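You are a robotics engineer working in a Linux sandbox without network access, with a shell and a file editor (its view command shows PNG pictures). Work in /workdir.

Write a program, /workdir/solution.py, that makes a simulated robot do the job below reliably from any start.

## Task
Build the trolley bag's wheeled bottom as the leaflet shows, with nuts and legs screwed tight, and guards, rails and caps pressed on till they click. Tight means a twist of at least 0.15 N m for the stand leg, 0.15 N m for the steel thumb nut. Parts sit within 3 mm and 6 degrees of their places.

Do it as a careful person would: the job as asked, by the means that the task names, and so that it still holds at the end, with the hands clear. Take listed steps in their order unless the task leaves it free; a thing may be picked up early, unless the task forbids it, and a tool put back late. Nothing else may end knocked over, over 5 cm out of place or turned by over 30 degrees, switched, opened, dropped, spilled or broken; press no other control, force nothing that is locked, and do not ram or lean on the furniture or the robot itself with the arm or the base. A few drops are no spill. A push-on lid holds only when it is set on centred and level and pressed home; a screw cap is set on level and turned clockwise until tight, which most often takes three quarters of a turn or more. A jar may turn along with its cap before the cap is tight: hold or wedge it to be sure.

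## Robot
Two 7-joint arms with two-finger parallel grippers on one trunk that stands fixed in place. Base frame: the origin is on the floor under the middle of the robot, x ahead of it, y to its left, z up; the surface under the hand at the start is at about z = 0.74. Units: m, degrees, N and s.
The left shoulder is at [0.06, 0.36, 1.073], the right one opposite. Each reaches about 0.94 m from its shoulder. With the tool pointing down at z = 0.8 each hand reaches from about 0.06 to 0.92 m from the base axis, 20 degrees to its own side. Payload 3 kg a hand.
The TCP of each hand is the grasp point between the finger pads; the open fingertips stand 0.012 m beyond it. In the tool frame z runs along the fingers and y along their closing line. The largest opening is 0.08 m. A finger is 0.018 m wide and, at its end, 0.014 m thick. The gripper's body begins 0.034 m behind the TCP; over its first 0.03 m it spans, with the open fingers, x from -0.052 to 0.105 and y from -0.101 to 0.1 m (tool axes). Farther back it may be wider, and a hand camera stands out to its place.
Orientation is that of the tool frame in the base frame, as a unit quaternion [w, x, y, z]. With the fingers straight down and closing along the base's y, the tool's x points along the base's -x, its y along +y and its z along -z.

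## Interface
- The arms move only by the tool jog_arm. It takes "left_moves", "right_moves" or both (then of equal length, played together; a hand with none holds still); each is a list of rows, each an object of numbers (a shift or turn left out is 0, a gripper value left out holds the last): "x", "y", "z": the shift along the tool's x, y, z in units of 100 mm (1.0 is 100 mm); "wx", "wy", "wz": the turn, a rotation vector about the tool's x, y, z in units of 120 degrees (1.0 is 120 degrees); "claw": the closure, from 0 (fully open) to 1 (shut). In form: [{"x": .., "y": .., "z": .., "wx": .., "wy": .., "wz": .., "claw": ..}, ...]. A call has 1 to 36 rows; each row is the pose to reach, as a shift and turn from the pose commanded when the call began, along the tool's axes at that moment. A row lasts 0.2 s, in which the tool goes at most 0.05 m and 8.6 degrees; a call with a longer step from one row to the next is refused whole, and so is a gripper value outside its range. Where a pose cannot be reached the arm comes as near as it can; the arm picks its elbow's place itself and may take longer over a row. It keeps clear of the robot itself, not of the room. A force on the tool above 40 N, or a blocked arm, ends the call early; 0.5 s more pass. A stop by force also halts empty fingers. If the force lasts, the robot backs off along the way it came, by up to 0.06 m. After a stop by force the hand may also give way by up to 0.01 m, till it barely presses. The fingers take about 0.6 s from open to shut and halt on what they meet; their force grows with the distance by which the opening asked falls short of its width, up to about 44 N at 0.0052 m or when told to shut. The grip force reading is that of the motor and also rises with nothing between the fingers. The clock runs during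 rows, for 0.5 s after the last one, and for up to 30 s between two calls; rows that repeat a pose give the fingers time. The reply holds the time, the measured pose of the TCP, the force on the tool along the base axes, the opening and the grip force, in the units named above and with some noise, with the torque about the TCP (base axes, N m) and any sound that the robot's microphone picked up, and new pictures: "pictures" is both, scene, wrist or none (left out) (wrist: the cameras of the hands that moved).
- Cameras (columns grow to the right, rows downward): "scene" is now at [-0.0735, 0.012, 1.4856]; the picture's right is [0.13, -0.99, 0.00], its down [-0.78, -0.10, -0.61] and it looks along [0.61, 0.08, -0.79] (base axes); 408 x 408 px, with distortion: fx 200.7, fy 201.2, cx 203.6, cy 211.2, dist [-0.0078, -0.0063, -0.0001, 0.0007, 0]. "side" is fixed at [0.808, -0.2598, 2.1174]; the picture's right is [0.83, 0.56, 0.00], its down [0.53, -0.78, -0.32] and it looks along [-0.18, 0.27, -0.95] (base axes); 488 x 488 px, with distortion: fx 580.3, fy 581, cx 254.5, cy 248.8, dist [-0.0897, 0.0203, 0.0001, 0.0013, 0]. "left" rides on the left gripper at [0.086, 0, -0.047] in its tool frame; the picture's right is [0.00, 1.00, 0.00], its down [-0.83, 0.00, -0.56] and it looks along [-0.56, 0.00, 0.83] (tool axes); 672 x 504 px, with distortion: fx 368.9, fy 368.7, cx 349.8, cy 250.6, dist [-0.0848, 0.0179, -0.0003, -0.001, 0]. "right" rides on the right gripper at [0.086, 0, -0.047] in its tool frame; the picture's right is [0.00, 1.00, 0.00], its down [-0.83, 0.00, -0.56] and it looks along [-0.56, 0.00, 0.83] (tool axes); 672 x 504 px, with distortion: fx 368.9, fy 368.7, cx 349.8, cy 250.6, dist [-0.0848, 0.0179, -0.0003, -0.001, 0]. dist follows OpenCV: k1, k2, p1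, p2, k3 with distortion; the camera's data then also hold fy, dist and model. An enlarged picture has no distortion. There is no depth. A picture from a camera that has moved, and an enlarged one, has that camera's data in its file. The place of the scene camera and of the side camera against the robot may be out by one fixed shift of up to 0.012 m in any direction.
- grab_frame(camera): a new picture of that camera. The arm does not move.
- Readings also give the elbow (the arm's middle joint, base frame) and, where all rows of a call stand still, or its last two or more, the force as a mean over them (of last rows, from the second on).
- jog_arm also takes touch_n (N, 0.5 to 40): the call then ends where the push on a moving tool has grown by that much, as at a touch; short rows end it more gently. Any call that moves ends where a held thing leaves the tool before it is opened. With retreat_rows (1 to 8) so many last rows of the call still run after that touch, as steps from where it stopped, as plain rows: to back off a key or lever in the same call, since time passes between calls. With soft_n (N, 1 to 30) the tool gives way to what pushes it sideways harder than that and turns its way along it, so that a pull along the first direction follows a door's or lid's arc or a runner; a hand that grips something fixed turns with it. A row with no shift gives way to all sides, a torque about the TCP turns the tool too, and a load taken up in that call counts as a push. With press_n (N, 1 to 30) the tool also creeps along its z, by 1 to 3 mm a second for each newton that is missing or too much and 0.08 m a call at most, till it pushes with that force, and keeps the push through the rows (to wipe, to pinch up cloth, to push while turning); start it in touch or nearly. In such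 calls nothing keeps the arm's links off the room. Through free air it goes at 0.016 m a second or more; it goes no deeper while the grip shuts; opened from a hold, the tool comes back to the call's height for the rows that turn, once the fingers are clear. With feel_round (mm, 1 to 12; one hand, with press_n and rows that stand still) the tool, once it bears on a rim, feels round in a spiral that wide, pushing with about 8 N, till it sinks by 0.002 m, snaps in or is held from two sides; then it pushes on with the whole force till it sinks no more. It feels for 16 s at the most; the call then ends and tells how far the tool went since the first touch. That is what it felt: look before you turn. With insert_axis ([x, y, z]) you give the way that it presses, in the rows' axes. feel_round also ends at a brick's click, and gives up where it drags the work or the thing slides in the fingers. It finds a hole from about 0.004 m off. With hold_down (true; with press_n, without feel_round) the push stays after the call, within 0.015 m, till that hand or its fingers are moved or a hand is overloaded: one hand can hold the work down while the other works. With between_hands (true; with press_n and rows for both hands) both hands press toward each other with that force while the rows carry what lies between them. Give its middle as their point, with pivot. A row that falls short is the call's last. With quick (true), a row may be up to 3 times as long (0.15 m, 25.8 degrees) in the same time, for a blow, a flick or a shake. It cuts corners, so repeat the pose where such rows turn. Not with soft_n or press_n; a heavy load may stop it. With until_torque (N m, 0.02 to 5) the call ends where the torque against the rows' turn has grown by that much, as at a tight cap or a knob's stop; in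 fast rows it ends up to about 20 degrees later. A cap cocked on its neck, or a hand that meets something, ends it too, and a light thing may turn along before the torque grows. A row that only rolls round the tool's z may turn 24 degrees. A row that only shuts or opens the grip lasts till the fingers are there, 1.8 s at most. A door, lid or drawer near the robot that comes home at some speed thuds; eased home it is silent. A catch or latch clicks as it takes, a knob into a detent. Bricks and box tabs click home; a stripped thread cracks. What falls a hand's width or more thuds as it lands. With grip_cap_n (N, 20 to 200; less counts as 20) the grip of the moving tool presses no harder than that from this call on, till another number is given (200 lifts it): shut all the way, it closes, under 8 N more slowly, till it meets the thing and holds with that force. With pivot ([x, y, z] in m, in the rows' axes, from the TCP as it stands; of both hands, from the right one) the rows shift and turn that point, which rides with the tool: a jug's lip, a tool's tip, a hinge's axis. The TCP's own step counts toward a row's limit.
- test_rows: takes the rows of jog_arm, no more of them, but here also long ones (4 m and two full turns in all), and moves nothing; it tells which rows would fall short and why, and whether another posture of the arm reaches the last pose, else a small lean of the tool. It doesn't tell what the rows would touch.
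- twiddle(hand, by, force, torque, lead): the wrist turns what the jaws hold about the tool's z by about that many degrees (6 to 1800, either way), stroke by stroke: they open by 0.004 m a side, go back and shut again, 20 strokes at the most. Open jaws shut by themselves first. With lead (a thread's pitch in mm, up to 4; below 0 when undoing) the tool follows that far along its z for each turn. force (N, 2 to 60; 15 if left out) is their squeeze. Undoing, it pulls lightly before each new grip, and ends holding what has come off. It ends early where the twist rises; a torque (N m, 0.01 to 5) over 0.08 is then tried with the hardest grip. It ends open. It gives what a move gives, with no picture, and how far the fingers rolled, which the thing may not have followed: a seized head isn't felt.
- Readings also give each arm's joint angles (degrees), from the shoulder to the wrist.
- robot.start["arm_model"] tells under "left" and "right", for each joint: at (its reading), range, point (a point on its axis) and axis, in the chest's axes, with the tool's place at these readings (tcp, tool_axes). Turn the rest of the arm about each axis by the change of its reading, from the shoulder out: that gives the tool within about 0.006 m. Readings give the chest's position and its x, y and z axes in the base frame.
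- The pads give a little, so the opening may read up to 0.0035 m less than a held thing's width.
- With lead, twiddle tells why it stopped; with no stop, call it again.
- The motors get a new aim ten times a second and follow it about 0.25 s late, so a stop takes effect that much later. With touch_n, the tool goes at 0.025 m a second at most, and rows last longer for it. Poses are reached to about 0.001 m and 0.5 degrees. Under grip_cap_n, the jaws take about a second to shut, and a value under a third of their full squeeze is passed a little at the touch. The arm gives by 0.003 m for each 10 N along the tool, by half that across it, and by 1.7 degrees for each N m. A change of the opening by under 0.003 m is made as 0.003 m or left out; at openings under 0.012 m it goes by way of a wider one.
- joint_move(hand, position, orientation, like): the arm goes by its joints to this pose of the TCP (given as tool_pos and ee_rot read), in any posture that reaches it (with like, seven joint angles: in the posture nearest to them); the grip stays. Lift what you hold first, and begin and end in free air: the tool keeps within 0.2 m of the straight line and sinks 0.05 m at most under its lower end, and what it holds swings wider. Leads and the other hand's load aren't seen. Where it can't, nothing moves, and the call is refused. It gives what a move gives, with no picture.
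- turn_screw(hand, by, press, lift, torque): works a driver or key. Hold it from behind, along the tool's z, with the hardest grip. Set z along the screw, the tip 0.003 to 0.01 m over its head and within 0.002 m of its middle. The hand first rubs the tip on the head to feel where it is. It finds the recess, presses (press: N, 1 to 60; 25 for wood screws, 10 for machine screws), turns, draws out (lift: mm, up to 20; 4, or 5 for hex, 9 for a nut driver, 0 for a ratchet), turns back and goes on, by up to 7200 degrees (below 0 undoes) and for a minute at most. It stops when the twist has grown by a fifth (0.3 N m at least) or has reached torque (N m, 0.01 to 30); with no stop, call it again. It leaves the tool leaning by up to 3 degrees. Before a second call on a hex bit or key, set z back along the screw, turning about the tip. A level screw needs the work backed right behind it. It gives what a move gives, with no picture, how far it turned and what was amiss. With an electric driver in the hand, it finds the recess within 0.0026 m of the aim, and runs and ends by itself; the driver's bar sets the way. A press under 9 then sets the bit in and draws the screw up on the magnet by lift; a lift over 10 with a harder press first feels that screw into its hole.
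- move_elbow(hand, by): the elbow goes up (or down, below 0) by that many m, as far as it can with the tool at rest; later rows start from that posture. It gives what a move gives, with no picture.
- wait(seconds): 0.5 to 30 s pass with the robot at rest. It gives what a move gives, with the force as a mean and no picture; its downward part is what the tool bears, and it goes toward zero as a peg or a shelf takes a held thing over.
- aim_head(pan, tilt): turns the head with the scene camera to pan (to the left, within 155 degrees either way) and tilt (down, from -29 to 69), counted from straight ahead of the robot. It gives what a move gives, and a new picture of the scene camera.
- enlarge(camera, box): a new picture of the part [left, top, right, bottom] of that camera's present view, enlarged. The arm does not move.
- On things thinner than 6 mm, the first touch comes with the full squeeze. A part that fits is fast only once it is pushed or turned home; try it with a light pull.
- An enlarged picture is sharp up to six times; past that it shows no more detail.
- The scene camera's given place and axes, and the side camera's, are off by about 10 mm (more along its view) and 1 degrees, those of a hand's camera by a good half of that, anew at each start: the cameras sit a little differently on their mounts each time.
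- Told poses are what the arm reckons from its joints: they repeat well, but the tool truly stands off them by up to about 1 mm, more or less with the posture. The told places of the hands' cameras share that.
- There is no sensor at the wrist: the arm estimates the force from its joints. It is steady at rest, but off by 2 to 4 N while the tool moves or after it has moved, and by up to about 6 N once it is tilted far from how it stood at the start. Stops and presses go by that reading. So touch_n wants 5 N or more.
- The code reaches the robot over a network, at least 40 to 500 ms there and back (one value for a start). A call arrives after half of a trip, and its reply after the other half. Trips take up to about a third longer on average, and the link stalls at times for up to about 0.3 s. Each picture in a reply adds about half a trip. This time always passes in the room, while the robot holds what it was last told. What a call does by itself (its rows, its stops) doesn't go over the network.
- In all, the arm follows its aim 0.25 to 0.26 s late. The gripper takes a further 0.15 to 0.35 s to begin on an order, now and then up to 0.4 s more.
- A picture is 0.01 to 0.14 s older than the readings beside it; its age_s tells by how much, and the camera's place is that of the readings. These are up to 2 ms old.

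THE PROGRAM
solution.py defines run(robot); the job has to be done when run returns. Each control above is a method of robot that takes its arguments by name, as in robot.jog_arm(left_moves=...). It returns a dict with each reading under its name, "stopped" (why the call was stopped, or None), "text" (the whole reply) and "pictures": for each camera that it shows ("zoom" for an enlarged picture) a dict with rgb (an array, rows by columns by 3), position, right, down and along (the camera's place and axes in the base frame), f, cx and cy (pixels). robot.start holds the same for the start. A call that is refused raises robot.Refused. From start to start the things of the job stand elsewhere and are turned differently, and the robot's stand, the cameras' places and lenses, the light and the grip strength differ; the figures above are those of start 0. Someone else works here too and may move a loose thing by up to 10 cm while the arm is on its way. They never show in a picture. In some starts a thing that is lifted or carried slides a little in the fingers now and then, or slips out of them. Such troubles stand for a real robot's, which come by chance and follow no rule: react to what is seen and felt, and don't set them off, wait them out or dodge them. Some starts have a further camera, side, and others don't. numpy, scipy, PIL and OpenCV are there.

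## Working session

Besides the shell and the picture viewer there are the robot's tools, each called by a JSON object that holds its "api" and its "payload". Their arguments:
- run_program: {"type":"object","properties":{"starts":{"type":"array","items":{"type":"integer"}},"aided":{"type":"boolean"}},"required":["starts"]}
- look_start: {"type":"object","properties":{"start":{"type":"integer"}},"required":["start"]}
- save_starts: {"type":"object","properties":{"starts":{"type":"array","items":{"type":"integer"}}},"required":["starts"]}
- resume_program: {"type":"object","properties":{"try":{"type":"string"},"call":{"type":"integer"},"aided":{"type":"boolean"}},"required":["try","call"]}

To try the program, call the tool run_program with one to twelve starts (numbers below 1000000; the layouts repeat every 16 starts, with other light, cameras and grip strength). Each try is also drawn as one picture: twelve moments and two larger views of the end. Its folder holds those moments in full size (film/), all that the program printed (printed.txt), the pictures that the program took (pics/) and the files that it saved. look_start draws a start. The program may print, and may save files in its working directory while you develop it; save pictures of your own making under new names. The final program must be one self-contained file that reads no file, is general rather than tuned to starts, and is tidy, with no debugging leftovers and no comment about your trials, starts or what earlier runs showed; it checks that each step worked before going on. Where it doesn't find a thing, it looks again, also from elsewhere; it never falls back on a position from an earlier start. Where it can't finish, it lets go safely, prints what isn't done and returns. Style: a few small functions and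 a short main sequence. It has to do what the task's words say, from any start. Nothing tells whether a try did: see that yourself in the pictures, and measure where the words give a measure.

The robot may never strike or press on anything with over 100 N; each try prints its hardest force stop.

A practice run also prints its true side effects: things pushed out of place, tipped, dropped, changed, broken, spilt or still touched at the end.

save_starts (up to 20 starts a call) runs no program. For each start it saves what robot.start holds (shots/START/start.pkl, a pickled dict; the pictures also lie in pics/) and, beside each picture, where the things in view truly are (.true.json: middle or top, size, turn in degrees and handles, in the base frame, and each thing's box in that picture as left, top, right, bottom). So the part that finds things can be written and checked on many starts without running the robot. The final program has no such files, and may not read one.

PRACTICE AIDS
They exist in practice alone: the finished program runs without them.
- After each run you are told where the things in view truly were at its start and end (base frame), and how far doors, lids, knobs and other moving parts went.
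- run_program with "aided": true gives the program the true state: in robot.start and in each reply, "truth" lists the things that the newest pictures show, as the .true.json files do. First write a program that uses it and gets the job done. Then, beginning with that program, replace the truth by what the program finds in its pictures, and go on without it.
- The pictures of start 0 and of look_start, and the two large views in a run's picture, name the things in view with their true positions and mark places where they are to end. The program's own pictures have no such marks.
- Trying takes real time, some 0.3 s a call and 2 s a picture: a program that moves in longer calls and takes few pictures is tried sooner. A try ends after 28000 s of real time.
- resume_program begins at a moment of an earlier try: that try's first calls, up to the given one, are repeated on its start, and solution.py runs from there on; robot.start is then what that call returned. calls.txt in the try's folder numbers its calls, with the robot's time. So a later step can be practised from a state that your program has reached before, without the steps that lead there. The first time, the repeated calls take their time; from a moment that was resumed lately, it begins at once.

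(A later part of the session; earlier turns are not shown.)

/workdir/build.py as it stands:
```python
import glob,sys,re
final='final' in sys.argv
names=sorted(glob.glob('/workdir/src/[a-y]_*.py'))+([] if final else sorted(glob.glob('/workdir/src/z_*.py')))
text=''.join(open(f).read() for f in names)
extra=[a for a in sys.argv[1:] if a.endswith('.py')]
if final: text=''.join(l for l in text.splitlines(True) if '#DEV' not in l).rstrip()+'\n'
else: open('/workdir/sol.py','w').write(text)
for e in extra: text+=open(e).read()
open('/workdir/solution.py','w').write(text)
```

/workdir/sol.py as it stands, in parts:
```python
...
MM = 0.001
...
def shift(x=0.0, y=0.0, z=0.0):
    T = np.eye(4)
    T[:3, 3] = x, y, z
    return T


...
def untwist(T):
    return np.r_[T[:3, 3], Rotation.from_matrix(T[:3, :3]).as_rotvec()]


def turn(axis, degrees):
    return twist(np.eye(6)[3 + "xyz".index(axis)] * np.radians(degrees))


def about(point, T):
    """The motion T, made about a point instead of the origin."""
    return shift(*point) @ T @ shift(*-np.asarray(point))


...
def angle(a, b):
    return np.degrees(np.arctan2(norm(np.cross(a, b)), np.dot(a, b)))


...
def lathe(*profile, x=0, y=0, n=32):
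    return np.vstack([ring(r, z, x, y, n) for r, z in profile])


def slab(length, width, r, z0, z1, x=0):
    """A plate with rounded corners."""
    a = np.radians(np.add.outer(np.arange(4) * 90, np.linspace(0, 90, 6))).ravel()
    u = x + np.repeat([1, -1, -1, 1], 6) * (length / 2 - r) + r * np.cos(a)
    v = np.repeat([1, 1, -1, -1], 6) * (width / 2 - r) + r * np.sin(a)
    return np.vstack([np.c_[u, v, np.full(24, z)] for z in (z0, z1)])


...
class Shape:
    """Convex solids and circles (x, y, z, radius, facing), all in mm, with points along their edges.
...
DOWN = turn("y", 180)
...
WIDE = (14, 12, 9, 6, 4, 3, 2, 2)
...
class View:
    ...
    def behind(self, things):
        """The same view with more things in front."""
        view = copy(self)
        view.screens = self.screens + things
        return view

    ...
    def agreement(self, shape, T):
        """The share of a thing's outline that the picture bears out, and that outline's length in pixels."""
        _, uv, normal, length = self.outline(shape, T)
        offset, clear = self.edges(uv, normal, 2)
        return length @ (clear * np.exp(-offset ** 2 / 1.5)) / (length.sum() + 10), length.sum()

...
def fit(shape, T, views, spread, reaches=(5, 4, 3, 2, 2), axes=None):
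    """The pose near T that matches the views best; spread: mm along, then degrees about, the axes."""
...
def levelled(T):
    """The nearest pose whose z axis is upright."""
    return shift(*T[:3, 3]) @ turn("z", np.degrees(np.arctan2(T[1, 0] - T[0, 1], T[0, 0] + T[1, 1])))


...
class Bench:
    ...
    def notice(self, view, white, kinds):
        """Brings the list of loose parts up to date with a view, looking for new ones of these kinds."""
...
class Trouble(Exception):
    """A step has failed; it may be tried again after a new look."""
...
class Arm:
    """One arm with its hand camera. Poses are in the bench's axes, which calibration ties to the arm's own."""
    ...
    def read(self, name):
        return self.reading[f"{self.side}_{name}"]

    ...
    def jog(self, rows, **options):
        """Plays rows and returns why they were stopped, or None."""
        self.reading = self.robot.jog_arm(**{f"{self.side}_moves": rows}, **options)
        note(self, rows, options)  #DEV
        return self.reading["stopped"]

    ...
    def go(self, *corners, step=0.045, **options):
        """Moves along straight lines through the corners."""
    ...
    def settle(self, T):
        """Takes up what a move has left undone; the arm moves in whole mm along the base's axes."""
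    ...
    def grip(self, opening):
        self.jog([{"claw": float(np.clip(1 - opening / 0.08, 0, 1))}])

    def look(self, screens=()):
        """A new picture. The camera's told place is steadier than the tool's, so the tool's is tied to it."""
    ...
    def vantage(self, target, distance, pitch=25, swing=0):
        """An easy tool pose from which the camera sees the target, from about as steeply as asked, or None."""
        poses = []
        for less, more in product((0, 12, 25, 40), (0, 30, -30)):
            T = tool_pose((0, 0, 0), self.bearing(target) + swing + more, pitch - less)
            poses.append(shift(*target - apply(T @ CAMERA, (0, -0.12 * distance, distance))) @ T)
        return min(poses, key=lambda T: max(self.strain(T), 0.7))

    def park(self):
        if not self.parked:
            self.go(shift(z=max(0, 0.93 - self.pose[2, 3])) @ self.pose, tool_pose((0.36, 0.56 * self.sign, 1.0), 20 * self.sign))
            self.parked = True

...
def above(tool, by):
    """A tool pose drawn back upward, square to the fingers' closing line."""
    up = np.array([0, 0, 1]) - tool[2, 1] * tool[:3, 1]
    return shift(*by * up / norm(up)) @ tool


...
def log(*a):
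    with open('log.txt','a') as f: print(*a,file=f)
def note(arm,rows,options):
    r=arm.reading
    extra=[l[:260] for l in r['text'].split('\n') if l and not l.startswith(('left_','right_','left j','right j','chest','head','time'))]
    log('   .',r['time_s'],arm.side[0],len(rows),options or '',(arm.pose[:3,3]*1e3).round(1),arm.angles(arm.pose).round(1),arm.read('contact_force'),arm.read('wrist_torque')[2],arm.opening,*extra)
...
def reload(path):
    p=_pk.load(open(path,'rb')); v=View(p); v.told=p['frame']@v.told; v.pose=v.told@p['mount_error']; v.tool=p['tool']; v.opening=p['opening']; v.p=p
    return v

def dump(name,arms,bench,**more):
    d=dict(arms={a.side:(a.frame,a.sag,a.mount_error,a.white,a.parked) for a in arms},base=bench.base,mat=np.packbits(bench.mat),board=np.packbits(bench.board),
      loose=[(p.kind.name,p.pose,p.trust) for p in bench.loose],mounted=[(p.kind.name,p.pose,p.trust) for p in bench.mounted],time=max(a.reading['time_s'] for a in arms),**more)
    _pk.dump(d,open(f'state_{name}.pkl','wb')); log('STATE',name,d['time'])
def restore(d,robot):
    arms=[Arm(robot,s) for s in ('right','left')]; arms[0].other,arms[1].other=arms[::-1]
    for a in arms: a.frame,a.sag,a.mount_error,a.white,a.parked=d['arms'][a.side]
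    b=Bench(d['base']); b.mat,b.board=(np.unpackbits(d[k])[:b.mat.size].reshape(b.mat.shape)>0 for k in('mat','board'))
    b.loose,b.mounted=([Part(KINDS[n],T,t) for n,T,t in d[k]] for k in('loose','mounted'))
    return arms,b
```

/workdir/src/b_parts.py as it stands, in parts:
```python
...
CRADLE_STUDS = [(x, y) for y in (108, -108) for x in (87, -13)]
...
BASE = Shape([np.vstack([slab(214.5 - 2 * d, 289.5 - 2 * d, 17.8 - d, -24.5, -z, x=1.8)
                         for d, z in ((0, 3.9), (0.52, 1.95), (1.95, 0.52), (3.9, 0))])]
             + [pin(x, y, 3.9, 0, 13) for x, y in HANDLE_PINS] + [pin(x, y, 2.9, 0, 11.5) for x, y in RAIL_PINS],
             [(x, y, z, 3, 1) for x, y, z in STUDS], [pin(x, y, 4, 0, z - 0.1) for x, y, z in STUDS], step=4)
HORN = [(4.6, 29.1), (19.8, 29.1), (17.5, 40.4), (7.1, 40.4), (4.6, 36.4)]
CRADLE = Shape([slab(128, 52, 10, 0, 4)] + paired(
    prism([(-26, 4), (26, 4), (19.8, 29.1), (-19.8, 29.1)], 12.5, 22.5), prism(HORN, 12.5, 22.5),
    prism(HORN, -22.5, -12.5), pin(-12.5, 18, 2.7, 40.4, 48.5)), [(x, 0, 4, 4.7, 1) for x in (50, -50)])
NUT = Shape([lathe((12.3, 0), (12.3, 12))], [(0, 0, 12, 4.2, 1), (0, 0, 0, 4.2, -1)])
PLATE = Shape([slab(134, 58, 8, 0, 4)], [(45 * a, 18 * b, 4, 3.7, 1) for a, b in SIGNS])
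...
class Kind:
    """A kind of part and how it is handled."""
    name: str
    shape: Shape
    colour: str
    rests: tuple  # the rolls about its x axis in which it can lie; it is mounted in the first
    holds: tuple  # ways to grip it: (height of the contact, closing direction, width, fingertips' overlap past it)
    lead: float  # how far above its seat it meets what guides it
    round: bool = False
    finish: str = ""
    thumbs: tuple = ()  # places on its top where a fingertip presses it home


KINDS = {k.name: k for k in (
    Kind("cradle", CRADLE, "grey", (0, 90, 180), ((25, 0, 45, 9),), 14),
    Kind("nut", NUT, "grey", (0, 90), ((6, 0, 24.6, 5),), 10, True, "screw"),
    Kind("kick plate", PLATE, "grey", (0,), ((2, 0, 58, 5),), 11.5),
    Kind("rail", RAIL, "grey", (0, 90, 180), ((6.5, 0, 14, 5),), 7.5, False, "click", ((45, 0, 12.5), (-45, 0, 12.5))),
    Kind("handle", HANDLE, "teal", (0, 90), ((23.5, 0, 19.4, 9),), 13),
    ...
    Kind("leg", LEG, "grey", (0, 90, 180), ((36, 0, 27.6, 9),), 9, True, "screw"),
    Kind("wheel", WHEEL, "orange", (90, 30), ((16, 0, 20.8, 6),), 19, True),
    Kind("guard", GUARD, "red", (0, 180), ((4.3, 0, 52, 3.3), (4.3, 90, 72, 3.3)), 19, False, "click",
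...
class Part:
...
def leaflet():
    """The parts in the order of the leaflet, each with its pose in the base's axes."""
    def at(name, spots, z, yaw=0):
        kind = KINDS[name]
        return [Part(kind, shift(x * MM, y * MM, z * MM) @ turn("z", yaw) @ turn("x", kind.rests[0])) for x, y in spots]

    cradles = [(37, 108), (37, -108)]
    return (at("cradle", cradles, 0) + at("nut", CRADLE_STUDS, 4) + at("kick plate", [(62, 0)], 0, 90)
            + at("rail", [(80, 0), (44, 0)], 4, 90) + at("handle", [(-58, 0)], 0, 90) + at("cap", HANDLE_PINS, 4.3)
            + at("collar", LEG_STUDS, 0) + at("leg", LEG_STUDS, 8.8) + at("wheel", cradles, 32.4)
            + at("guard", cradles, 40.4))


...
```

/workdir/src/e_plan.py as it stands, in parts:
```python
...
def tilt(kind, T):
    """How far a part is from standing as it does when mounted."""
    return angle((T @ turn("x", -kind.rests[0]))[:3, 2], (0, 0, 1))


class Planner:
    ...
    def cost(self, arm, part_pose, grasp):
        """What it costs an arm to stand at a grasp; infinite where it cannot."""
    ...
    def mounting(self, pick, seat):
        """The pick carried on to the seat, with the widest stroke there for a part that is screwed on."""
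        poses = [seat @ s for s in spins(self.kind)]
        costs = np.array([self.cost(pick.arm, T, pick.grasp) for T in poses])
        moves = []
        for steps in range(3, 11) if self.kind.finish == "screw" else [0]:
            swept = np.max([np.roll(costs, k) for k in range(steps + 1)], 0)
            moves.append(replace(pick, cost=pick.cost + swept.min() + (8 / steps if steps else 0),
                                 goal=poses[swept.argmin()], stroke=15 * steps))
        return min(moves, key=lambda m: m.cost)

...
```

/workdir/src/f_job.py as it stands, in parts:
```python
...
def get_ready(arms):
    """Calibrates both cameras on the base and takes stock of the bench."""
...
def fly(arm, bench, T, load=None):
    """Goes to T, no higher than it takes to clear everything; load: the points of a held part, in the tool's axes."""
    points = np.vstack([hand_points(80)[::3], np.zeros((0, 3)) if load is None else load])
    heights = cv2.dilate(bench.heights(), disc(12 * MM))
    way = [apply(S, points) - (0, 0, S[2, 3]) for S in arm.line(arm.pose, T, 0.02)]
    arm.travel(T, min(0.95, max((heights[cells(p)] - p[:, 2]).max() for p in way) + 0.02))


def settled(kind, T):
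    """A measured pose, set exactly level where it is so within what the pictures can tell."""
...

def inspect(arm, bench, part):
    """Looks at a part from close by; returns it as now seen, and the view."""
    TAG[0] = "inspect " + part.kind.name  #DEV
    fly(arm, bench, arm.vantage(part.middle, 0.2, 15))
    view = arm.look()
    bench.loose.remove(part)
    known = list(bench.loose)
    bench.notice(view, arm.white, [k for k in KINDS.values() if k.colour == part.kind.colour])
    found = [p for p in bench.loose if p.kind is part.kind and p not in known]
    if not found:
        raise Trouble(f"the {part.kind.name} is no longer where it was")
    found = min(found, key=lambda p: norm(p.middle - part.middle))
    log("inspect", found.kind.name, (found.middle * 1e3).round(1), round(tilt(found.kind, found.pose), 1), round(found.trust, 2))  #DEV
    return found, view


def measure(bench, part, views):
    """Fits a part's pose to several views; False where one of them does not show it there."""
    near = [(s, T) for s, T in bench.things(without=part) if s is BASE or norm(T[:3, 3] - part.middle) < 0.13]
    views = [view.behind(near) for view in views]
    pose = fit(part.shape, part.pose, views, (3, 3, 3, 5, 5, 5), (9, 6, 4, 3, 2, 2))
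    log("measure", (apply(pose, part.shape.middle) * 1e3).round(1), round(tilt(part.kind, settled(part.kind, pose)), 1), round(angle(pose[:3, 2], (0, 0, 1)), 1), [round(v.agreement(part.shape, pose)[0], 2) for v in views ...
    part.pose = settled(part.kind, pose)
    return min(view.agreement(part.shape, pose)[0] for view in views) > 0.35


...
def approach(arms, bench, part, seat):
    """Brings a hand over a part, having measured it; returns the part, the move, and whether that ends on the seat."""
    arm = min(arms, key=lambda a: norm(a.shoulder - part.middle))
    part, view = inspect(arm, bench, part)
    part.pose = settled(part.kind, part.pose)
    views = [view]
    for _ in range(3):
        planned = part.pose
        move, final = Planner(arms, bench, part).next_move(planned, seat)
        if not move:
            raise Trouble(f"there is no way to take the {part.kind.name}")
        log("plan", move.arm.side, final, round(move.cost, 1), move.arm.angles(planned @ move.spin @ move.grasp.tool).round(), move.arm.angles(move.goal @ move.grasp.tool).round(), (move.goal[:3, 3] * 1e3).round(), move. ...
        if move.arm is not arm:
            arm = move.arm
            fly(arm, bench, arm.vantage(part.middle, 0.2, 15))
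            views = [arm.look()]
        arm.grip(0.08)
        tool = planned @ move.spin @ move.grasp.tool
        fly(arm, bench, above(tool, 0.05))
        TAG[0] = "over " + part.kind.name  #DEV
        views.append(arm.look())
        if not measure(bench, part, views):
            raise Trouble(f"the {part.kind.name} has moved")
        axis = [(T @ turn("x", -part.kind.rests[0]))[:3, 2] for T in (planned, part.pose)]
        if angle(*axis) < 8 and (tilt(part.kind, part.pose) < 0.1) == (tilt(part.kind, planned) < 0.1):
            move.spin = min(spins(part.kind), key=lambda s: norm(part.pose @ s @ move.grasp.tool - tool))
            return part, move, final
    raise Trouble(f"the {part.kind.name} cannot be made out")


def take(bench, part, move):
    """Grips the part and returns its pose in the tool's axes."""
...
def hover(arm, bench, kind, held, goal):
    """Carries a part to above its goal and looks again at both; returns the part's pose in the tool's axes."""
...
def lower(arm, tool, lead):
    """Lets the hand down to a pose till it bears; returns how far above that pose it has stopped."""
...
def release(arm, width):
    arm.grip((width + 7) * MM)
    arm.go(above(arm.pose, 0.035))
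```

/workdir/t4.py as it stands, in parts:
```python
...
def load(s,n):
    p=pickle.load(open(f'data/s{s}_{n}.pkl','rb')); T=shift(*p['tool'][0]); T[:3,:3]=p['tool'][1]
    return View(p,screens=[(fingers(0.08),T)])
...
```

```bash
cd /workdir && cut -c1-210 runs/012_start0/log.txt | sed "s/{'press_n': 5, 'until_torque': 0.25}/TURN/"; sed -n '17,60p' runs/010_start0/log.txt
```

```text
   . 158.1 l 4 {'press_n': 6} [661.  229.2 795.8] [30.3 -1.6  0.2] [-2.3, 1.9, 4.8] -0.03 0.0245
   . 159.6 l 4 TURN [661.5 229.3 795.5] [-29.3  -0.9   1. ] [1.4, 1.2, 4.4] 0.13 0.0245
   . 161.2 l 1  [661.4 229.3 795.4] [-29.4  -0.9   1. ] [-0.6, 0.1, 0.8] 0.1 0.0306
   . 162.3 l 3  [661.2 229.1 793.3] [31.  -1.6 -0.1] [0.7, 0.9, -0.5] -0.01 0.0306
   . 163.3 l 1  [660.8 228.5 794.1] [30.5 -1.6 -0.1] [-0.7, -1.3, 1.0] -0.04 0.0238
   . 164.7 l 4 TURN [661.3 229.6 793.5] [-29.4  -0.8   1. ] [-1.4, 1.9, 5.7] 0.02 0.0238
   . 166.2 l 1  [661.3 229.6 793.5] [-29.4  -0.8   1. ] [0.7, 0.0, 0.9] -0.01 0.0306
   . 167.4 l 3  [662.  229.8 791.4] [31.2 -1.5 -0.1] [-0.8, 0.2, 0.0] -0.04 0.0306
   . 168.6 l 1  [661.7 229.3 791.3] [30.5 -1.5 -0.1] [-1.1, -0.2, -0.2] -0.04 0.0245
   . 169.9 l 4 TURN [662.2 229.3 790.9] [-29.4  -0.9   1.1] [0.9, 2.6, 5.6] 0.02 0.0245
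   . 171.5 l 1  [662.2 229.1 790.9] [-29.4  -0.8   1. ] [-0.1, 1.3, 0.6] 0.07 0.0306
   . 172.7 l 3  [661.4 229.5 788.7] [31.1 -1.5  0.2] [0.1, 0.9, 1.2] -0.03 0.0306
   . 173.7 l 1  [661.5 229.3 788.8] [30.4 -1.5  0.2] [0.1, 1.2, 1.3] -0.02 0.0245
   . 175.0 l 4 TURN [661.8 229.3 788.4] [-29.4  -0.9   1. ] [-0.9, 3.0, 3.0] -0.02 0.0245
   . 176.6 l 1  [661.8 229.2 788.4] [-29.4  -0.9   1. ] [0.3, 0.5, -0.5] -0.05 0.0306
   . 177.8 l 3  [661.7 229.3 786.7] [30.9 -1.4 -0.1] [0.2, 1.7, -0.6] -0.07 0.0306
   . 178.9 l 1  [661.5 228.9 786.7] [30.7 -1.4 -0.1] [-0.1, 1.5, -0.6] 0.01 0.0238
   . 180.3 l 4 TURN [662.2 228.9 786.4] [-29.4  -1.1   0.9] [-0.6, 1.8, 3.4] -0.05 0.0238
   . 181.9 l 1  [662.2 228.8 786.4] [-29.4  -1.1   0.8] [0.2, 0.4, -0.4] -0.04 0.0309
   . 183.1 l 3  [661.6 229.9 785.5] [31.2 -1.3 -0. ] [-0.5, 1.8, 2.2] -0.03 0.0309
   . 184.2 l 1  [661.9 229.1 785.6] [30.5 -1.4  0.4] [0.0, 1.3, 3.7] -0.11 0.0245
   . 185.6 l 4 TURN [662.1 229.6 785.5] [-29.2  -1.1   0.8] [-0.7, 3.4, 4.2] 0.05 0.0245
   . 187.9 l 1  [662.1 229.6 785.5] [-29.2  -1.    0.7] [0.1, 1.5, -0.2] 0.0 0.0306
   . 189.2 l 3  [662.7 230.6 785.5] [31.  -1.6  0. ] [2.4, 4.2, 5.0] -0.15 0.0309
   . 190.6 l 1  [662.7 230.  785.7] [31.  -1.7  0. ] [1.0, 2.2, 5.6] -0.06 0.0241
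   . 191.9 l 4 TURN [662.7 229.8 785.5] [-28.9  -1.2   0.5] [0.4, 2.3, 7.0] -0.11 0.0241
   . 193.5 l 1  [662.3 229.3 785.4] [-28.7  -1.2   0.4] [-1.7, -0.8, 0.2] -0.04 0.0313
   . 194.7 l 3  [662.4 229.2 785.3] [31.1 -1.6 -0.1] [1.4, 0.2, 5.6] -0.02 0.0316
   . 195.8 l 1  [662.3 229.2 785.5] [30.9 -1.7  0. ] [1.6, 0.4, 6.0] -0.05 0.0241
   . 197.2 l 4 TURN [662.  228.9 785.3] [-29.1  -1.    0.4] [-1.1, 0.5, 8.1] -0.07 0.0241
   . 199.1 l 1  [661.8 228.7 785.4] [-29.1  -1.    0.3] [-1.0, -0.5, 1.9] -0.09 0.0313
   . 200.3 l 3  [662.  228.9 785.4] [31.2 -1.5 -0.1] [0.0, 1.7, 4.9] -0.05 0.0313
   . 201.5 l 1  [662.1 228.7 785.5] [30.9 -1.5 -0.2] [-0.8, 0.3, 3.5] -0.04 0.0245
   . 202.8 l 4 TURN [662.1 228.5 785.3] [-29.   -0.9   0.2] [-0.3, -0.7, 4.1] -0.04 0.0245
   . 204.9 l 1  [661.9 228.5 785.3] [-28.9  -0.9   0.1] [-0.9, 0.4, -0.6] -0.06 0.0306
   . 206.1 l 3  [662.5 229.2 785.4] [31.3 -1.3 -0.1] [0.3, 1.1, 4.5] -0.05 0.0309
   . 207.3 l 1  [662.6 228.8 785.7] [31.  -1.5 -0.3] [1.2, -0.5, 4.6] 0.01 0.0241
   . 208.6 l 4 TURN [662.7 229.7 785.5] [-29.   -0.9   0.8] [1.4, 1.6, 6.5] 0.08 0.0238
   . 210.7 l 1  [662.5 229.7 785.6] [-28.9  -0.7   0.6] [-0.2, 0.6, -0.3] 0.03 0.0309
   . 211.9 l 3  [663.3 230.4 785.5] [31.2 -1.4 -0.1] [3.8, 1.1, 6.9] -0.07 0.032
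   . 213.1 l 1  [663.  229.1 785.8] [31.  -1.7 -0.1] [1.9, 1.2, 8.0] -0.03 0.0238
   . 214.5 l 4 TURN [662.2 229.6 785.6] [-29.1  -0.7   0.8] [1.3, 1.0, 5.7] -0.04 0.0238
   . 216.1 l 1  [662.  229.6 785.7] [-29.   -0.8   0.6] [-1.2, 0.2, 0.8] 0.02 0.0309
   . 217.3 l 3  [662.7 229.5 785.5] [31.  -1.7  0.1] [1.3, 2.7, 3.9] -0.09 0.0309
   . 218.4 l 1  [662.7 229.2 785.8] [30.9 -1.8 -0. ] [0.4, 1.7, 4.6] -0.02 0.0248
   . 219.8 l 4 TURN [662.5 229.9 785.6] [-29.   -0.9   0.8] [3.3, 1.4, 3.5] -0.01 0.0248
   . 221.2 l 1  [662.3 229.8 785.7] [-28.7  -0.8   0.7] [1.0, 0.1, -0.6] -0.06 0.0306
   . 222.4 l 3  [662.7 229.6 785.5] [30.9 -1.4 -0.1] [3.3, 1.6, 3.5] -0.17 0.0313
   . 223.6 l 1  [662.5 229.7 785.6] [31.1 -1.6 -0.1] [2.0, 1.7, 4.7] 0.01 0.0238
   . 224.9 l 4 TURN [662.5 229.6 785.6] [-28.7  -0.9   0.6] [1.7, 2.4, 7.3] -0.01 0.0238
   . 226.8 l 1  [662.4 229.6 785.6] [-28.5  -0.9   0.5] [0.8, 1.0, 0.6] -0.09 0.0309
   . 228.0 l 3  [662.9 229.2 785.4] [31.  -1.7 -0.2] [1.8, 2.6, 4.4] -0.05 0.0313
   . 229.1 l 1  [662.9 228.9 785.5] [30.9 -1.7 -0.1] [1.8, 1.6, 4.6] -0.06 0.0245
   . 230.5 l 4 TURN [662.8 229.5 785.6] [-28.8  -1.    1. ] [0.2, 3.3, 5.5] 0.03 0.0238
   . 232.8 l 1  [662.8 229.5 785.6] [-28.8  -1.    1. ] [-0.4, 0.7, 0.8] 0.02 0.0309
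   . 234.0 l 3  [662.8 229.4 785.3] [30.7 -1.7 -0.1] [2.1, 3.4, 4.2] -0.1 0.0313
   . 235.2 l 1  [662.8 229.1 785.7] [31.1 -1.7 -0.1] [1.2, 1.9, 5.5] -0.09 0.0245
   . 236.7 l 0  [662.8 229.1 785.7] [31.1 -1.7 -0.1] [1.1, 1.8, 5.4] -0.07 0.0245
   . 238.6 l 1  [662.8 229.1 785.8] [31.3 -1.8 -0. ] [-0.2, 1.3, 0.3] -0.06 0.0306
   . 239.4 l 1  [661.2 229.9 822.3] [30.5 -1.7  0.1] [-0.4, 1.6, 0.3] -0.1 0.0306
   picture 1 
-.3x [-0.7 -0.5  0.2] [0.  0.2 0. ] [0.8, 0.4, 0.4]
+.3y [-0.8 -0.5  0.2] [0.  0.2 0. ] [0.7, 0.4, 0.4]
+.3y [-0.8  0.6  0.1] [0.  0.2 0. ] [0.5, 0.3, 0.6]
+.3y [-0.8  0.6  0. ] [0.  0.2 0. ] [0.4, 0.1, 0.5]
+.3y [-0.8  0.6  0.1] [0.  0.2 0. ] [0.4, 0.3, 0.6]
+.3y [-0.8  1.5  0.1] [0.  0.2 0. ] [0.6, 0.3, 0.5]
-.3y [-0.7  0.5 -0.2] [0.  0.2 0. ] [0.2, 0.1, 0.5]
-.3y [-0.7  0.5 -0.1] [0.  0.2 0. ] [0.1, 0.2, 0.4]
-.3y [-0.7  0.5 -0.2] [0.  0.2 0. ] [0.1, 0.2, 0.5]
-.3y [-0.7  0.5 -0.2] [0.  0.2 0. ] [0.2, 0.2, 0.4]
-.3y [ 0.5 -0.6 -0.1] [0.  0.2 0. ] [0.1, 0.0, -0.1]
down30 [  0.3   0.  -28.8] [-0.1  0.1  0. ] [-0.1, 0.5, 0.8]
up30 [-0.3 -0.5  0.3] [0.  0.2 0. ] [-1.0, 0.0, 0.3]
down30 [ -0.5  -0.4 -29.4] [0.  0.2 0. ] [-0.8, -0.1, 1.1]
up30 [-0.7 -0.5  0.5] [0.  0.2 0. ] [0.6, 0.5, -0.3]
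down30 [  0.3   0.3 -29.1] [-0.1  0.2  0. ] [-0.8, -0.1, 0.7]
up30 [-0.7 -0.2 -0.5] [-0.1  0.2  0. ] [0.1, -0.4, 1.1]
slow down5 [-0.2 -0.4 -5. ] [-0.1  0.2  0. ] [-0.5, 0.1, 1.2]
slow down5 [-0.1  0.  -9.5] [-0.1  0.2  0. ] [-0.3, 0.2, 0.5]
slow down5 [  0.1   0.  -14.5] [-0.1  0.2  0. ] [0.0, -1.1, 0.9]
slow down5 [ -0.1  -0.3 -20.2] [-0.1  0.2  0. ] [-0.5, 0.7, 0.6]
up20 [-0.5 -0.7 -0.2] [-0.1  0.2  0. ] [-0.5, 0.5, -0.5]
slow down5 [-0.3 -0.4 -4.2] [-0.1  0.2  0. ] [-0.1, 0.5, -0.5]
slow down5 [  0.1  -0.2 -10.1] [-0.1  0.2  0. ] [-0.8, 0.1, 0.2]
slow down5 [  0.2  -0.5 -15.2] [-0.1  0.2  0. ] [-0.4, 0.1, 0.4]
slow down5 [ -0.1  -0.3 -20.2] [-0.1  0.2  0. ] [-0.6, 0.3, 0.9]
up20 [ 0.3 -0.1  0.4] [-0.1  0.2  0. ] [-0.6, 0.5, 1.1]
go [-0.7 -0.8 -0.2] [ 0.  -0.3 -0.1] [-1.5, -0.1, 1.3]
go [ 0.5  0.6 -0.2] [0.  0.2 0. ] [0.0, 0.4, 1.2]
go [-0.9 -0.3  0. ] [0.  0.2 0. ] [0.4, 0.5, 1.0]
go [0.2 0.5 0.2] [ 0.  -0.3 -0.1] [0.1, 0.7, 1.1]
go hold [ 0.5 -0.2  0. ] [0.  0.2 0. ] [0.7, 0.9, 0.8]
go hold [ 0.4 -0.2  0.1] [ 0.  -0.3 -0.2] [0.5, 0.6, 0.8]
go hold [-0.9  0.6 -0.1] [0.  0.2 0. ] [0.2, -0.2, 0.3]
go hold [ 0.4 -0.3  0. ] [0.  0.2 0. ] [0.1, 0.0, 0.3]
```

```bash
cd /workdir && python3 - <<'EOF'
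from sol import *
import glob
fs=sorted(glob.glob('runs/011_start0/p0*.pkl'))[-3:]+glob.glob('runs/012_start0/p0*.pkl')
ims=[reload(f).rgb[...,::-1] for f in fs]
cv2.imwrite('v/a.png',np.vstack([np.hstack(ims[:2]),np.hstack(ims[2:])]))
EOF
```

```text
(no output)
```

View /workdir/v/a.png

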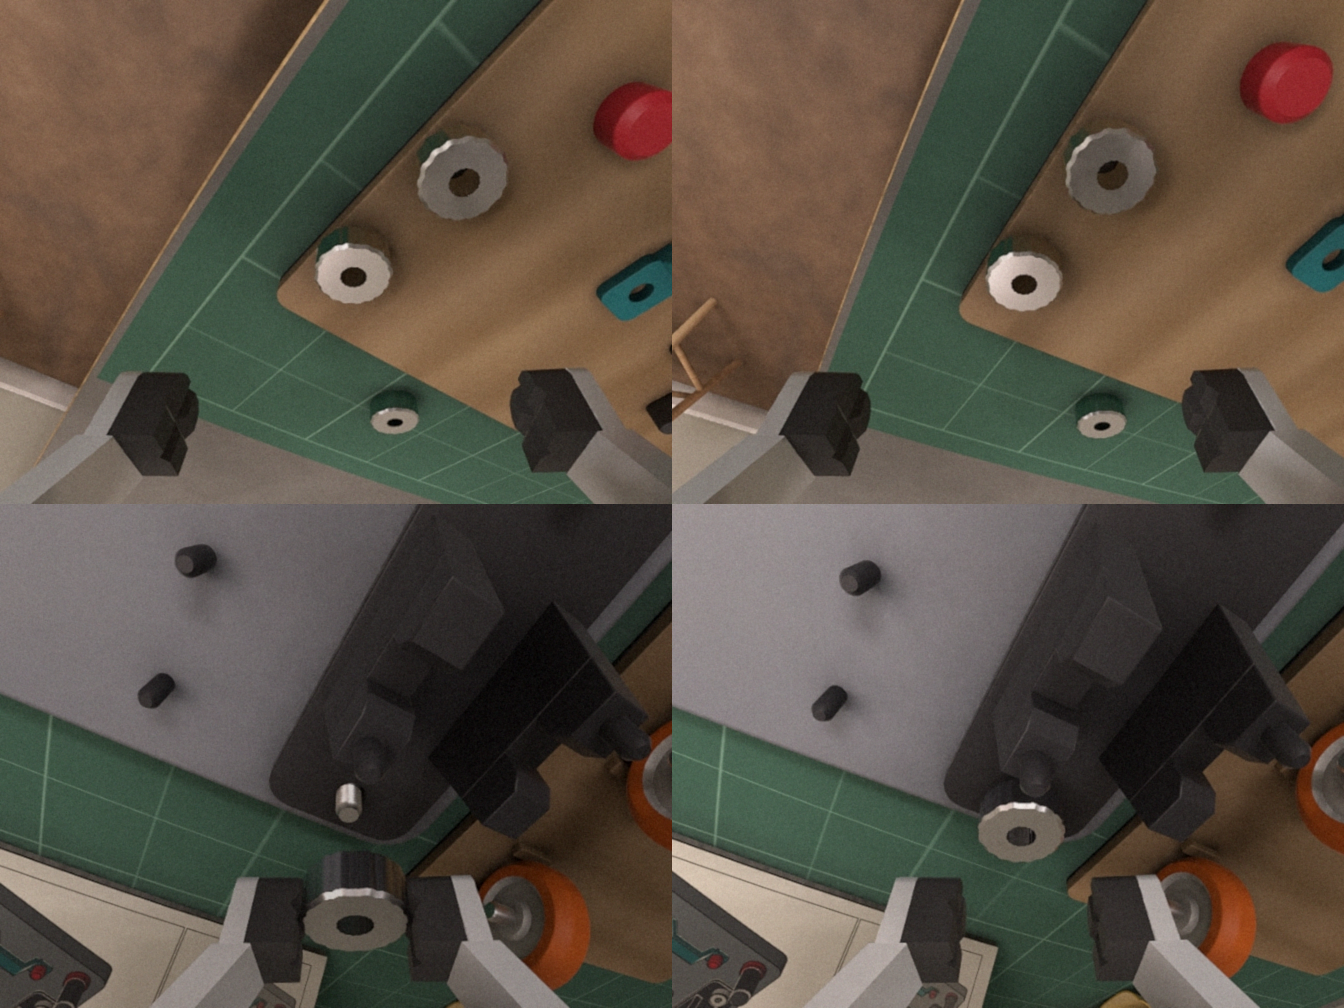

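```bash
cd /workdir && tail -4 runs/012_start0/calls.txt; head -3 runs/012_start0/calls.txt; cat > e4.py <<'EOF'

def run(robot):
    d=_pk.load(open('/workdir/runs/011_start0/state_hover2.pkl','rb')); arms,bench=restore(d,robot)
    arm=arms[1]; held=d['held']
    def tw(**k):
        arm.reading=robot.twiddle(hand='left',**k); note(arm,[],k); log(arm.reading['text'][:300] if 0 else '')
    def nut():
        v=arm.look(); 
    arm.jog([{'wz':a/120} for a in (15,30,45,60)],press_n=5,until_torque=0.25)
    arm.grip(0.031)
    home=shift(0.663,0.2297,0.7897)@turn('z',30)@DOWN
    arm.go(home); arm.settle(home)
    tw(by=60,torque=0.25); arm.go(home)
    tw(by=60,torque=0.25,lead=1.25); arm.go(home)
    op=1-0.031/0.08
    stroke=[{'claw':1}]+[{'wz':a/120} for a in (20,40,60)]+[{'wz':.5,'claw':op}]+[{'wz':a/120} for a in (40,20,0)]
    for k in range(14):
        st=arm.jog(stroke*4,until_torque=0.25)
        if st: break
    arm.reading=robot.wait(seconds=1); note(arm,[],{})
    arm.grip(0.031); arm.go(above(arm.pose,0.04)); arm.look()
EOF
python3 build.py e4.py
```

```text
156 236.7 s wait
157 238.6 s jog_arm
158 239.4 s jog_arm
159 239.4 s grab_frame
1 1.6 s jog_arm
2 3.7 s jog_arm
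3 3.8 s grab_frame
```

{"api": "resume_program", "payload": {"try": "011_start0", "call": 98}}

```text
start 0: the program ran to its end; ended at 280 s after 21 calls; force stops 0; side effects: none; picture: runs/013_start0/film.png
truly, at the start (base frame, m): wheel cradle middle [0.665, 0.508, 0.772], turned -90.0 degrees; trolley wheel middle [0.69, 0.332, 0.776], turned 11.0 degrees; red leg collar middle [0.439, 0.572, 0.744], turned -5.0 degrees; wheel cradle middle [0.665, 0.42, 0.772], turned -90.0 degrees; trolley wheel middle [0.6, 0.332, 0.776], turned 11.0 degrees; red leg collar middle [0.415, 0.386, 0.752], turned -107.0 degrees; kick plate middle [0.695, -0.135, 0.758], turned -90.0 degrees; teal grab handle middle [0.519, -0.135, 0.762], turned -90.0 degrees; steel thumb nut middle [0.712, -0.265, 0.754], turned -11.0 degrees; steel thumb nut middle [0.426, -0.203, 0.754], turned -157.0 degrees; steel thumb nut middle [0.508, -0.315, 0.746], turned -44.0 degrees; steel thumb nut middle [0.424, -0.248, 0.754], turned -40.0 degrees; red wheel guard middle [0.532, 0.508, 0.752], turned -90.0 degrees; red wheel guard middle [0.532, 0.42, 0.752], turned -90.0 degrees; stand leg middle [0.521, 0.306, 0.762], turned -109.0 degrees; stand leg middle [0.447, 0.332, 0.774], turned 90.0 degrees
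truly, at the end (base frame, m): wheel cradle middle [0.614, 0.229, 0.792], turned -93.0 degrees; trolley wheel middle [0.69, 0.332, 0.776], turned 16.0 degrees; red leg collar middle [0.439, 0.572, 0.744], turned -5.0 degrees; wheel cradle middle [0.602, 0.014, 0.792], turned -93.0 degrees; trolley wheel middle [0.6, 0.332, 0.776], turned 15.0 degrees; red leg collar middle [0.415, 0.386, 0.752], turned -107.0 degrees; kick plate middle [0.695, -0.135, 0.758], turned -90.0 degrees; teal grab handle middle [0.519, -0.135, 0.762], turned -90.0 degrees; steel thumb nut middle [0.712, -0.265, 0.754], turned -11.0 degrees; steel thumb nut middle [0.426, -0.203, 0.754], turned -157.0 degrees; steel thumb nut middle [0.508, -0.315, 0.746], turned -44.0 degrees; steel thumb nut middle [0.663, 0.228, 0.779], turned 28.0 degrees; red wheel guard middle [0.532, 0.508, 0.752], turned -90.0 degrees; red wheel guard middle [0.532, 0.42, 0.752], turned -90.0 degrees; stand leg middle [0.518, 0.307, 0.761], turned 171.0 degrees; stand leg middle [0.447, 0.332, 0.774], turned 90.0 degrees
```

```bash
cd /workdir && cut -c1-420 runs/013_start0/log.txt
```

```text
   . 158.1 l 4 {'press_n': 5, 'until_torque': 0.25} [661.5 229.2 795.5] [-29.8  -1.    1. ] [2.4, 1.3, 4.0] 0.11 0.0245
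   . 160.1 l 1  [661.5 229.3 795.5] [-29.9  -1.1   0.9] [0.4, 0.1, 0.7] 0.1 0.0306
   . 162.2 l 8  [662.7 229.2 787.3] [30.6 -0.3  0.5] [0.5, 0.6, -0.5] 0.01 0.0306
   . 163.0 l 1  [662.6 229.2 789.9] [29.9 -0.1 -0. ] [0.8, 0.8, -0.4] -0.04 0.0306
   . 169.7 l 0 {'by': 60, 'torque': 0.25} [662.6 228.8 789.7] [-30.   -0.3  -0.1] [-0.5, 0.7, -0.2] -0.05 0.0381 fingers rolled: 60.0 strokes: 1

   . 171.9 l 8  [662.6 229.6 789.8] [30.  -0.1  0.3] [0.3, 2.0, 0.9] -0.05 0.0381
   . 178.9 l 0 {'by': 60, 'torque': 0.25, 'lead': 1.25} [662.6 229.1 789.8] [-30.4   0.1   0.1] [-0.2, 1.7, 0.6] -0.06 0.0391 fingers rolled: 60.0 strokes: 1

   . 181.0 l 8  [662.9 230.2 789.8] [30.5  0.3 -0.1] [0.6, 0.5, 0.1] 0.03 0.0391
   . 192.0 l 32 {'until_torque': 0.25} [663.2 230.2 789. ] [30.5  0.1  0.1] [-0.4, 0.3, 0.4] 0.01 0.0306
   . 203.0 l 32 {'until_torque': 0.25} [663.3 229.9 789.4] [30.7 -0.1  0.1] [0.0, -0.6, 0.1] 0.0 0.0309
   . 214.1 l 32 {'until_torque': 0.25} [663.3 230.7 789.3] [30.5  0.1  0.1] [-0.5, -0.1, 0.7] -0.1 0.0313
   . 225.1 l 32 {'until_torque': 0.25} [663.1 231.  789.6] [30.9 -0.1  0.1] [1.4, 1.1, 0.3] 0.01 0.0306
   . 236.3 l 32 {'until_torque': 0.25} [663.3 230.8 789.5] [30.5  0.3 -0.1] [-0.8, 1.6, 0.5] -0.13 0.0306
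   . 249.4 l 32 {'until_torque': 0.25} [663.2 230.5 789.8] [30.9  0.1  0. ] [2.0, -0.2, 0.2] -0.05 0.0313
   . 260.0 l 32 {'until_torque': 0.25} [663.3 230.5 789.9] [30.9  0.   0.3] [0.1, 0.5, 0.3] -0.09 0.0316
   . 271.2 l 32 {'until_torque': 0.25} [663.2 230.6 789.5] [30.7  0.2  0.1] [0.5, 0.8, -1.2] 0.0 0.0306
   . 275.8 l 32 {'until_torque': 0.25} [663.1 229.3 789. ] [-7.3  0.1  0.1] [-0.9, 2.0, 0.3] -0.41 0.0238 stopped in row 12 (left hand): the torque grew by the amount asked; the commanded pose is now the measured one
   . 277.4 l 0  [663.1 229.3 789. ] [-7.1  0.1  0.1] [-0.4, 1.7, 0.5] -0.32 0.0238
   . 278.8 l 1  [663.2 229.3 789. ] [-7.1  0.1  0.1] [-0.3, 0.9, 0.4] -0.11 0.0306
   . 279.7 l 1  [663.2 229.1 829.2] [-7.   0.1  0.1] [0.7, 1.6, 0.0] -0.15 0.0306
   picture 1 
```

```bash
cd /workdir
python3 - <<'EOF'
p='src/b_parts.py'; s=open(p).read()
s=s.replace('''    thumbs: tuple = ()  # places on its top where a fingertip presses it home
''','''    thumbs: tuple = ()  # places on its top where a fingertip presses it home
    drop: float = 0  # how far above its seat it may be let go
''')
s=s.replace('''Kind("kick plate", PLATE, "grey", (0,), ((2, 0, 58, 5),), 11.5)''','''Kind("kick plate", PLATE, "grey", (0,), ((2, 0, 58, 5),), 11.5, drop=4)''')
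s=s.replace('''((16, 0, 20.8, 6),), 19, True)''','''((21, 0, 20.8, 6),), 19, True, drop=2)''')
s=s.replace("slab(128, 52, 10, 0, 4)","slab(128, 52, 10, 0, 5)").replace("(x, 0, 4, 4.7, 1) for x in (50, -50)","(x, 0, 5, 4.7, 1) for x in (50, -50)").replace('at("nut", CRADLE_STUDS, 4)','at("nut", CRADLE_STUDS, 5)')
s=s.replace("NUT = Shape([lathe((12.3, 0), (12.3, 12))]","NUT = Shape([lathe((12.1, 0), (12.1, 12))]")
s=s.replace('((6, 0, 24.6, 5),), 10, True','((6, 0, 24.6, 3),), 9, True')
open(p,'w').write(s)
p='src/e_plan.py'; s=open(p).read()
s=s.replace("costs = np.array([self.cost(pick.arm, T, pick.grasp) for T in poses])","costs = np.array([self.cost(pick.arm, shift(z=self.kind.drop * MM) @ T, pick.grasp) for T in poses])")
open(p,'w').write(s)
p='src/f_job.py'; s=open(p).read()
a=s.index('def inspect('); b=s.index('def measure(')
s=s[:a]+'''def inspect(arm, bench, part):
    """Looks at a part from close by and from two sides; returns it as now seen, and the views."""
    TAG[0] = "inspect " + part.kind.name  #DEV
    fly(arm, bench, arm.vantage(part.middle, 0.2, 22))
    views = [arm.look()]
    bench.loose.remove(part)
    known = list(bench.loose)
    bench.notice(views[0], arm.white, [k for k in KINDS.values() if k.colour == part.kind.colour])
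    found = [p for p in bench.loose if p.kind is part.kind and p not in known]
    if not found:
        raise Trouble(f"the {part.kind.name} is no longer where it was")
    found = min(found, key=lambda p: norm(p.middle - part.middle))
    log("inspect", found.kind.name, (found.middle * 1e3).round(1), round(tilt(found.kind, found.pose), 1), round(found.trust, 2))  #DEV
    fly(arm, bench, arm.vantage(found.middle, 0.17, -8))
    views.append(arm.look())
    if not measure(bench, found, views):
        raise Trouble(f"the {part.kind.name} has moved")
    return found, views


'''+s[b:]
s=s.replace('''    part, view = inspect(arm, bench, part)
    part.pose = settled(part.kind, part.pose)
    views = [view]
''','''    part, views = inspect(arm, bench, part)
''')
s+='''

def strokes(arm, axis, width, degrees, count, step):
    """Rows that turn a part clockwise about an upright axis and go back with the fingers open, count times."""
    start, opened = arm.pose, 1 - (width + 6) / 80
    down = shift(z=-3 * MM)
    if tilt_of(start) < 2.5:
        turns = [turn("z", a) for a in np.linspace(0, degrees, int(np.ceil(degrees / step)) + 1)]
        there, back = [start @ shift(z=3 * MM) @ t for t in turns], [start @ t for t in turns[::-1]]
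    else:
        turns = [about(axis, turn("z", -a)) for a in np.linspace(0, degrees, int(np.ceil(degrees / min(step, 8.4))) + 1)]
        there, back = [down @ t @ start for t in turns], [t @ start for t in turns[::-1]]
    rows = arm.rows([start, *there, there[-1], *back])
    rows[0]["claw"], rows[len(there) + 1]["claw"] = 1, opened
    return rows * max(1, min(count, 36 // len(rows)))


def tilt_of(tool):
    return angle(tool[:3, 2], (0, 0, -1))


def screw(arm, tool, axis, move):
    """Turns a part that stands on its thread till it is tight; tool is the hand's pose once it is."""
    width = move.grasp.width
    start = arm.pose
    arm.jog(strokes(arm, axis, width, move.stroke, 2, 12), until_torque=0.3)
    for _ in range(40):
        arm.grip((width + 6) * MM)
        home = shift(z=max(tool[2, 3] + 3 * MM - start[2, 3], -6 * MM)) @ start
        arm.go(home)
        arm.settle(home)
        if arm.jog(strokes(arm, axis, width, move.stroke, 4, 20), until_torque=0.25):
            arm.grip((width + 6) * MM)
            arm.go(home)
            arm.grip(0)
            if arm.jog(strokes(arm, axis, width, 24, 1, 2)[:14], until_torque=0.3):
                return
    raise Trouble("it does not get tight")


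def press(arm, tool):
    for force in (15, 22, 30):
        arm.jog([{"z": 0}] * 6, press_n=force)
        log("pressed", force, ((arm.pose[:3, 3] - tool[:3, 3]) * 1e3).round(1), repr(arm.reading.keys()) if force == 0 else "")  #DEV
    arm.go(shift(z=0.0) @ arm.pose)


def check(arm, bench, seat):
    TAG[0] = "check " + seat.kind.name  #DEV
    view = arm.look()
    T = bench.base @ seat.pose
    view = view.behind([(p.shape, bench.base @ p.pose) for p in bench.mounted])
    base = fit(BASE, bench.base, [view.behind([(seat.shape, T)])], (3, 3, 0.5, 0.1, 0.1, 2), WIDE)
    log("check base", (untwist(inv(bench.base) @ base) * (1e3, 1e3, 1e3, 57, 57, 57)).round(1))  #DEV
    bench.base = shift(z=bench.base[2, 3] - base[2, 3]) @ levelled(base)
    T = bench.base @ seat.pose
    pose = fit(seat.shape, T, [view], (0.5, 0.5, 2, 1, 1, 1), (9, 6, 4, 3, 2, 2))
    log("check", seat.kind.name, (untwist(inv(T) @ pose) * (1e3, 1e3, 1e3, 57, 57, 57)).round(1), np.round(view.agreement(seat.shape, pose), 2))  #DEV


def mount(arms, bench, seat):
    for _ in range(4):
        part = max((p for p in bench.loose if p.kind is seat.kind), key=lambda p: p.trust)
        part, move, final = approach(arms, bench, part, bench.base @ seat.pose)
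        arm, kind, goal = move.arm, part.kind, inv(bench.base) @ move.goal
        held = take(bench, part, move)
        held = hover(arm, bench, kind, held, bench.base @ goal)
        tool = bench.base @ goal @ inv(held)
        lower(arm, tool, kind.lead)
        if final and kind.finish == "screw":
            screw(arm, tool, (bench.base @ goal)[:3, 3], move)
        if final and kind.finish == "click":
            press(arm, tool)
        release(arm, move.grasp.width)
        if final:
            check(arm, bench, seat)
            bench.mounted.append(seat)
            return
        bench.loose.append(Part(kind, bench.base @ goal))


def run(robot):
    arms = [Arm(robot, "right"), Arm(robot, "left")]
    arms[0].other, arms[1].other = arms[::-1]
    bench = get_ready(arms)
    for seat in leaflet():
        dump(len(bench.mounted), arms, bench)  #DEV
        mount(arms, bench, seat)
    for arm in arms:
        arm.park()
'''
open(p,'w').write(s)
EOF
python3 build.py && python3 -c "import solution"
```

```text
(no output)
```

{"api": "run_program", "payload": {"starts": [0]}}

```text
start 0: the program crashed; ended at 162 s after 102 calls; force stops 0; side effects: none; picture: runs/014_start0/film.png
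truly, at the start (base frame, m): wheel cradle middle [0.665, 0.508, 0.772], turned -90.0 degrees; trolley wheel middle [0.69, 0.332, 0.776], turned 11.0 degrees; red leg collar middle [0.439, 0.572, 0.744], turned -5.0 degrees; wheel cradle middle [0.665, 0.42, 0.772], turned -90.0 degrees; trolley wheel middle [0.6, 0.332, 0.776], turned 11.0 degrees; red leg collar middle [0.415, 0.386, 0.752], turned -107.0 degrees; kick plate middle [0.695, -0.135, 0.758], turned -90.0 degrees; teal grab handle middle [0.519, -0.135, 0.762], turned -90.0 degrees; steel thumb nut middle [0.712, -0.265, 0.754], turned -11.0 degrees; steel thumb nut middle [0.426, -0.203, 0.754], turned -157.0 degrees; steel thumb nut middle [0.508, -0.315, 0.746], turned -44.0 degrees; steel thumb nut middle [0.424, -0.248, 0.754], turned -40.0 degrees; red wheel guard middle [0.532, 0.508, 0.752], turned -90.0 degrees; red wheel guard middle [0.532, 0.42, 0.752], turned -90.0 degrees; stand leg middle [0.521, 0.306, 0.762], turned -109.0 degrees; stand leg middle [0.447, 0.332, 0.774], turned 90.0 degrees
truly, at the end (base frame, m): wheel cradle middle [0.615, 0.229, 0.792], turned -90.0 degrees; trolley wheel middle [0.69, 0.332, 0.776], turned 16.0 degrees; red leg collar middle [0.439, 0.572, 0.744], turned -5.0 degrees; wheel cradle middle [0.615, 0.012, 0.792], turned -90.0 degrees; trolley wheel middle [0.6, 0.332, 0.776], turned 16.0 degrees; red leg collar middle [0.415, 0.386, 0.752], turned -107.0 degrees; kick plate middle [0.695, -0.135, 0.758], turned -90.0 degrees; teal grab handle middle [0.519, -0.135, 0.762], turned -90.0 degrees; steel thumb nut middle [0.712, -0.265, 0.754], turned -11.0 degrees; steel thumb nut middle [0.426, -0.203, 0.754], turned -157.0 degrees; steel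 thumb nut middle [0.508, -0.315, 0.746], turned -44.0 degrees; steel thumb nut middle [0.489, 0.12, 0.774], turned -22.0 degrees; red wheel guard middle [0.532, 0.508, 0.752], turned -90.0 degrees; red wheel guard middle [0.532, 0.42, 0.752], turned -90.0 degrees; stand leg middle [0.518, 0.307, 0.761], turned 171.0 degrees; stand leg middle [0.447, 0.332, 0.774], turned 90.0 degrees
Traceback (most recent call last):
  File "solution.py", line 1226, in run
    mount(arms, bench, seat)
    ~~~~~^^^^^^^^^^^^^^^^^^^
  File "solution.py", line 1202, in mount
    part, move, final = approach(arms, bench, part, bench.base @ seat.pose)
                        ~~~~~~~~^^^^^^^^^^^^^^^^^^^^^^^^^^^^^^^^^^^^^^^^^^^
  File "solution.py", line 1065, in approach
    part, views = inspect(arm, bench, part)
                  ~~~~~~~^^^^^^^^^^^^^^^^^^
  File "solution.py", line 1036, in inspect
    raise Trouble(f"the {part.kind.name} is no longer where it was")
<run_path>.Trouble: the nut is no longer where it was
```

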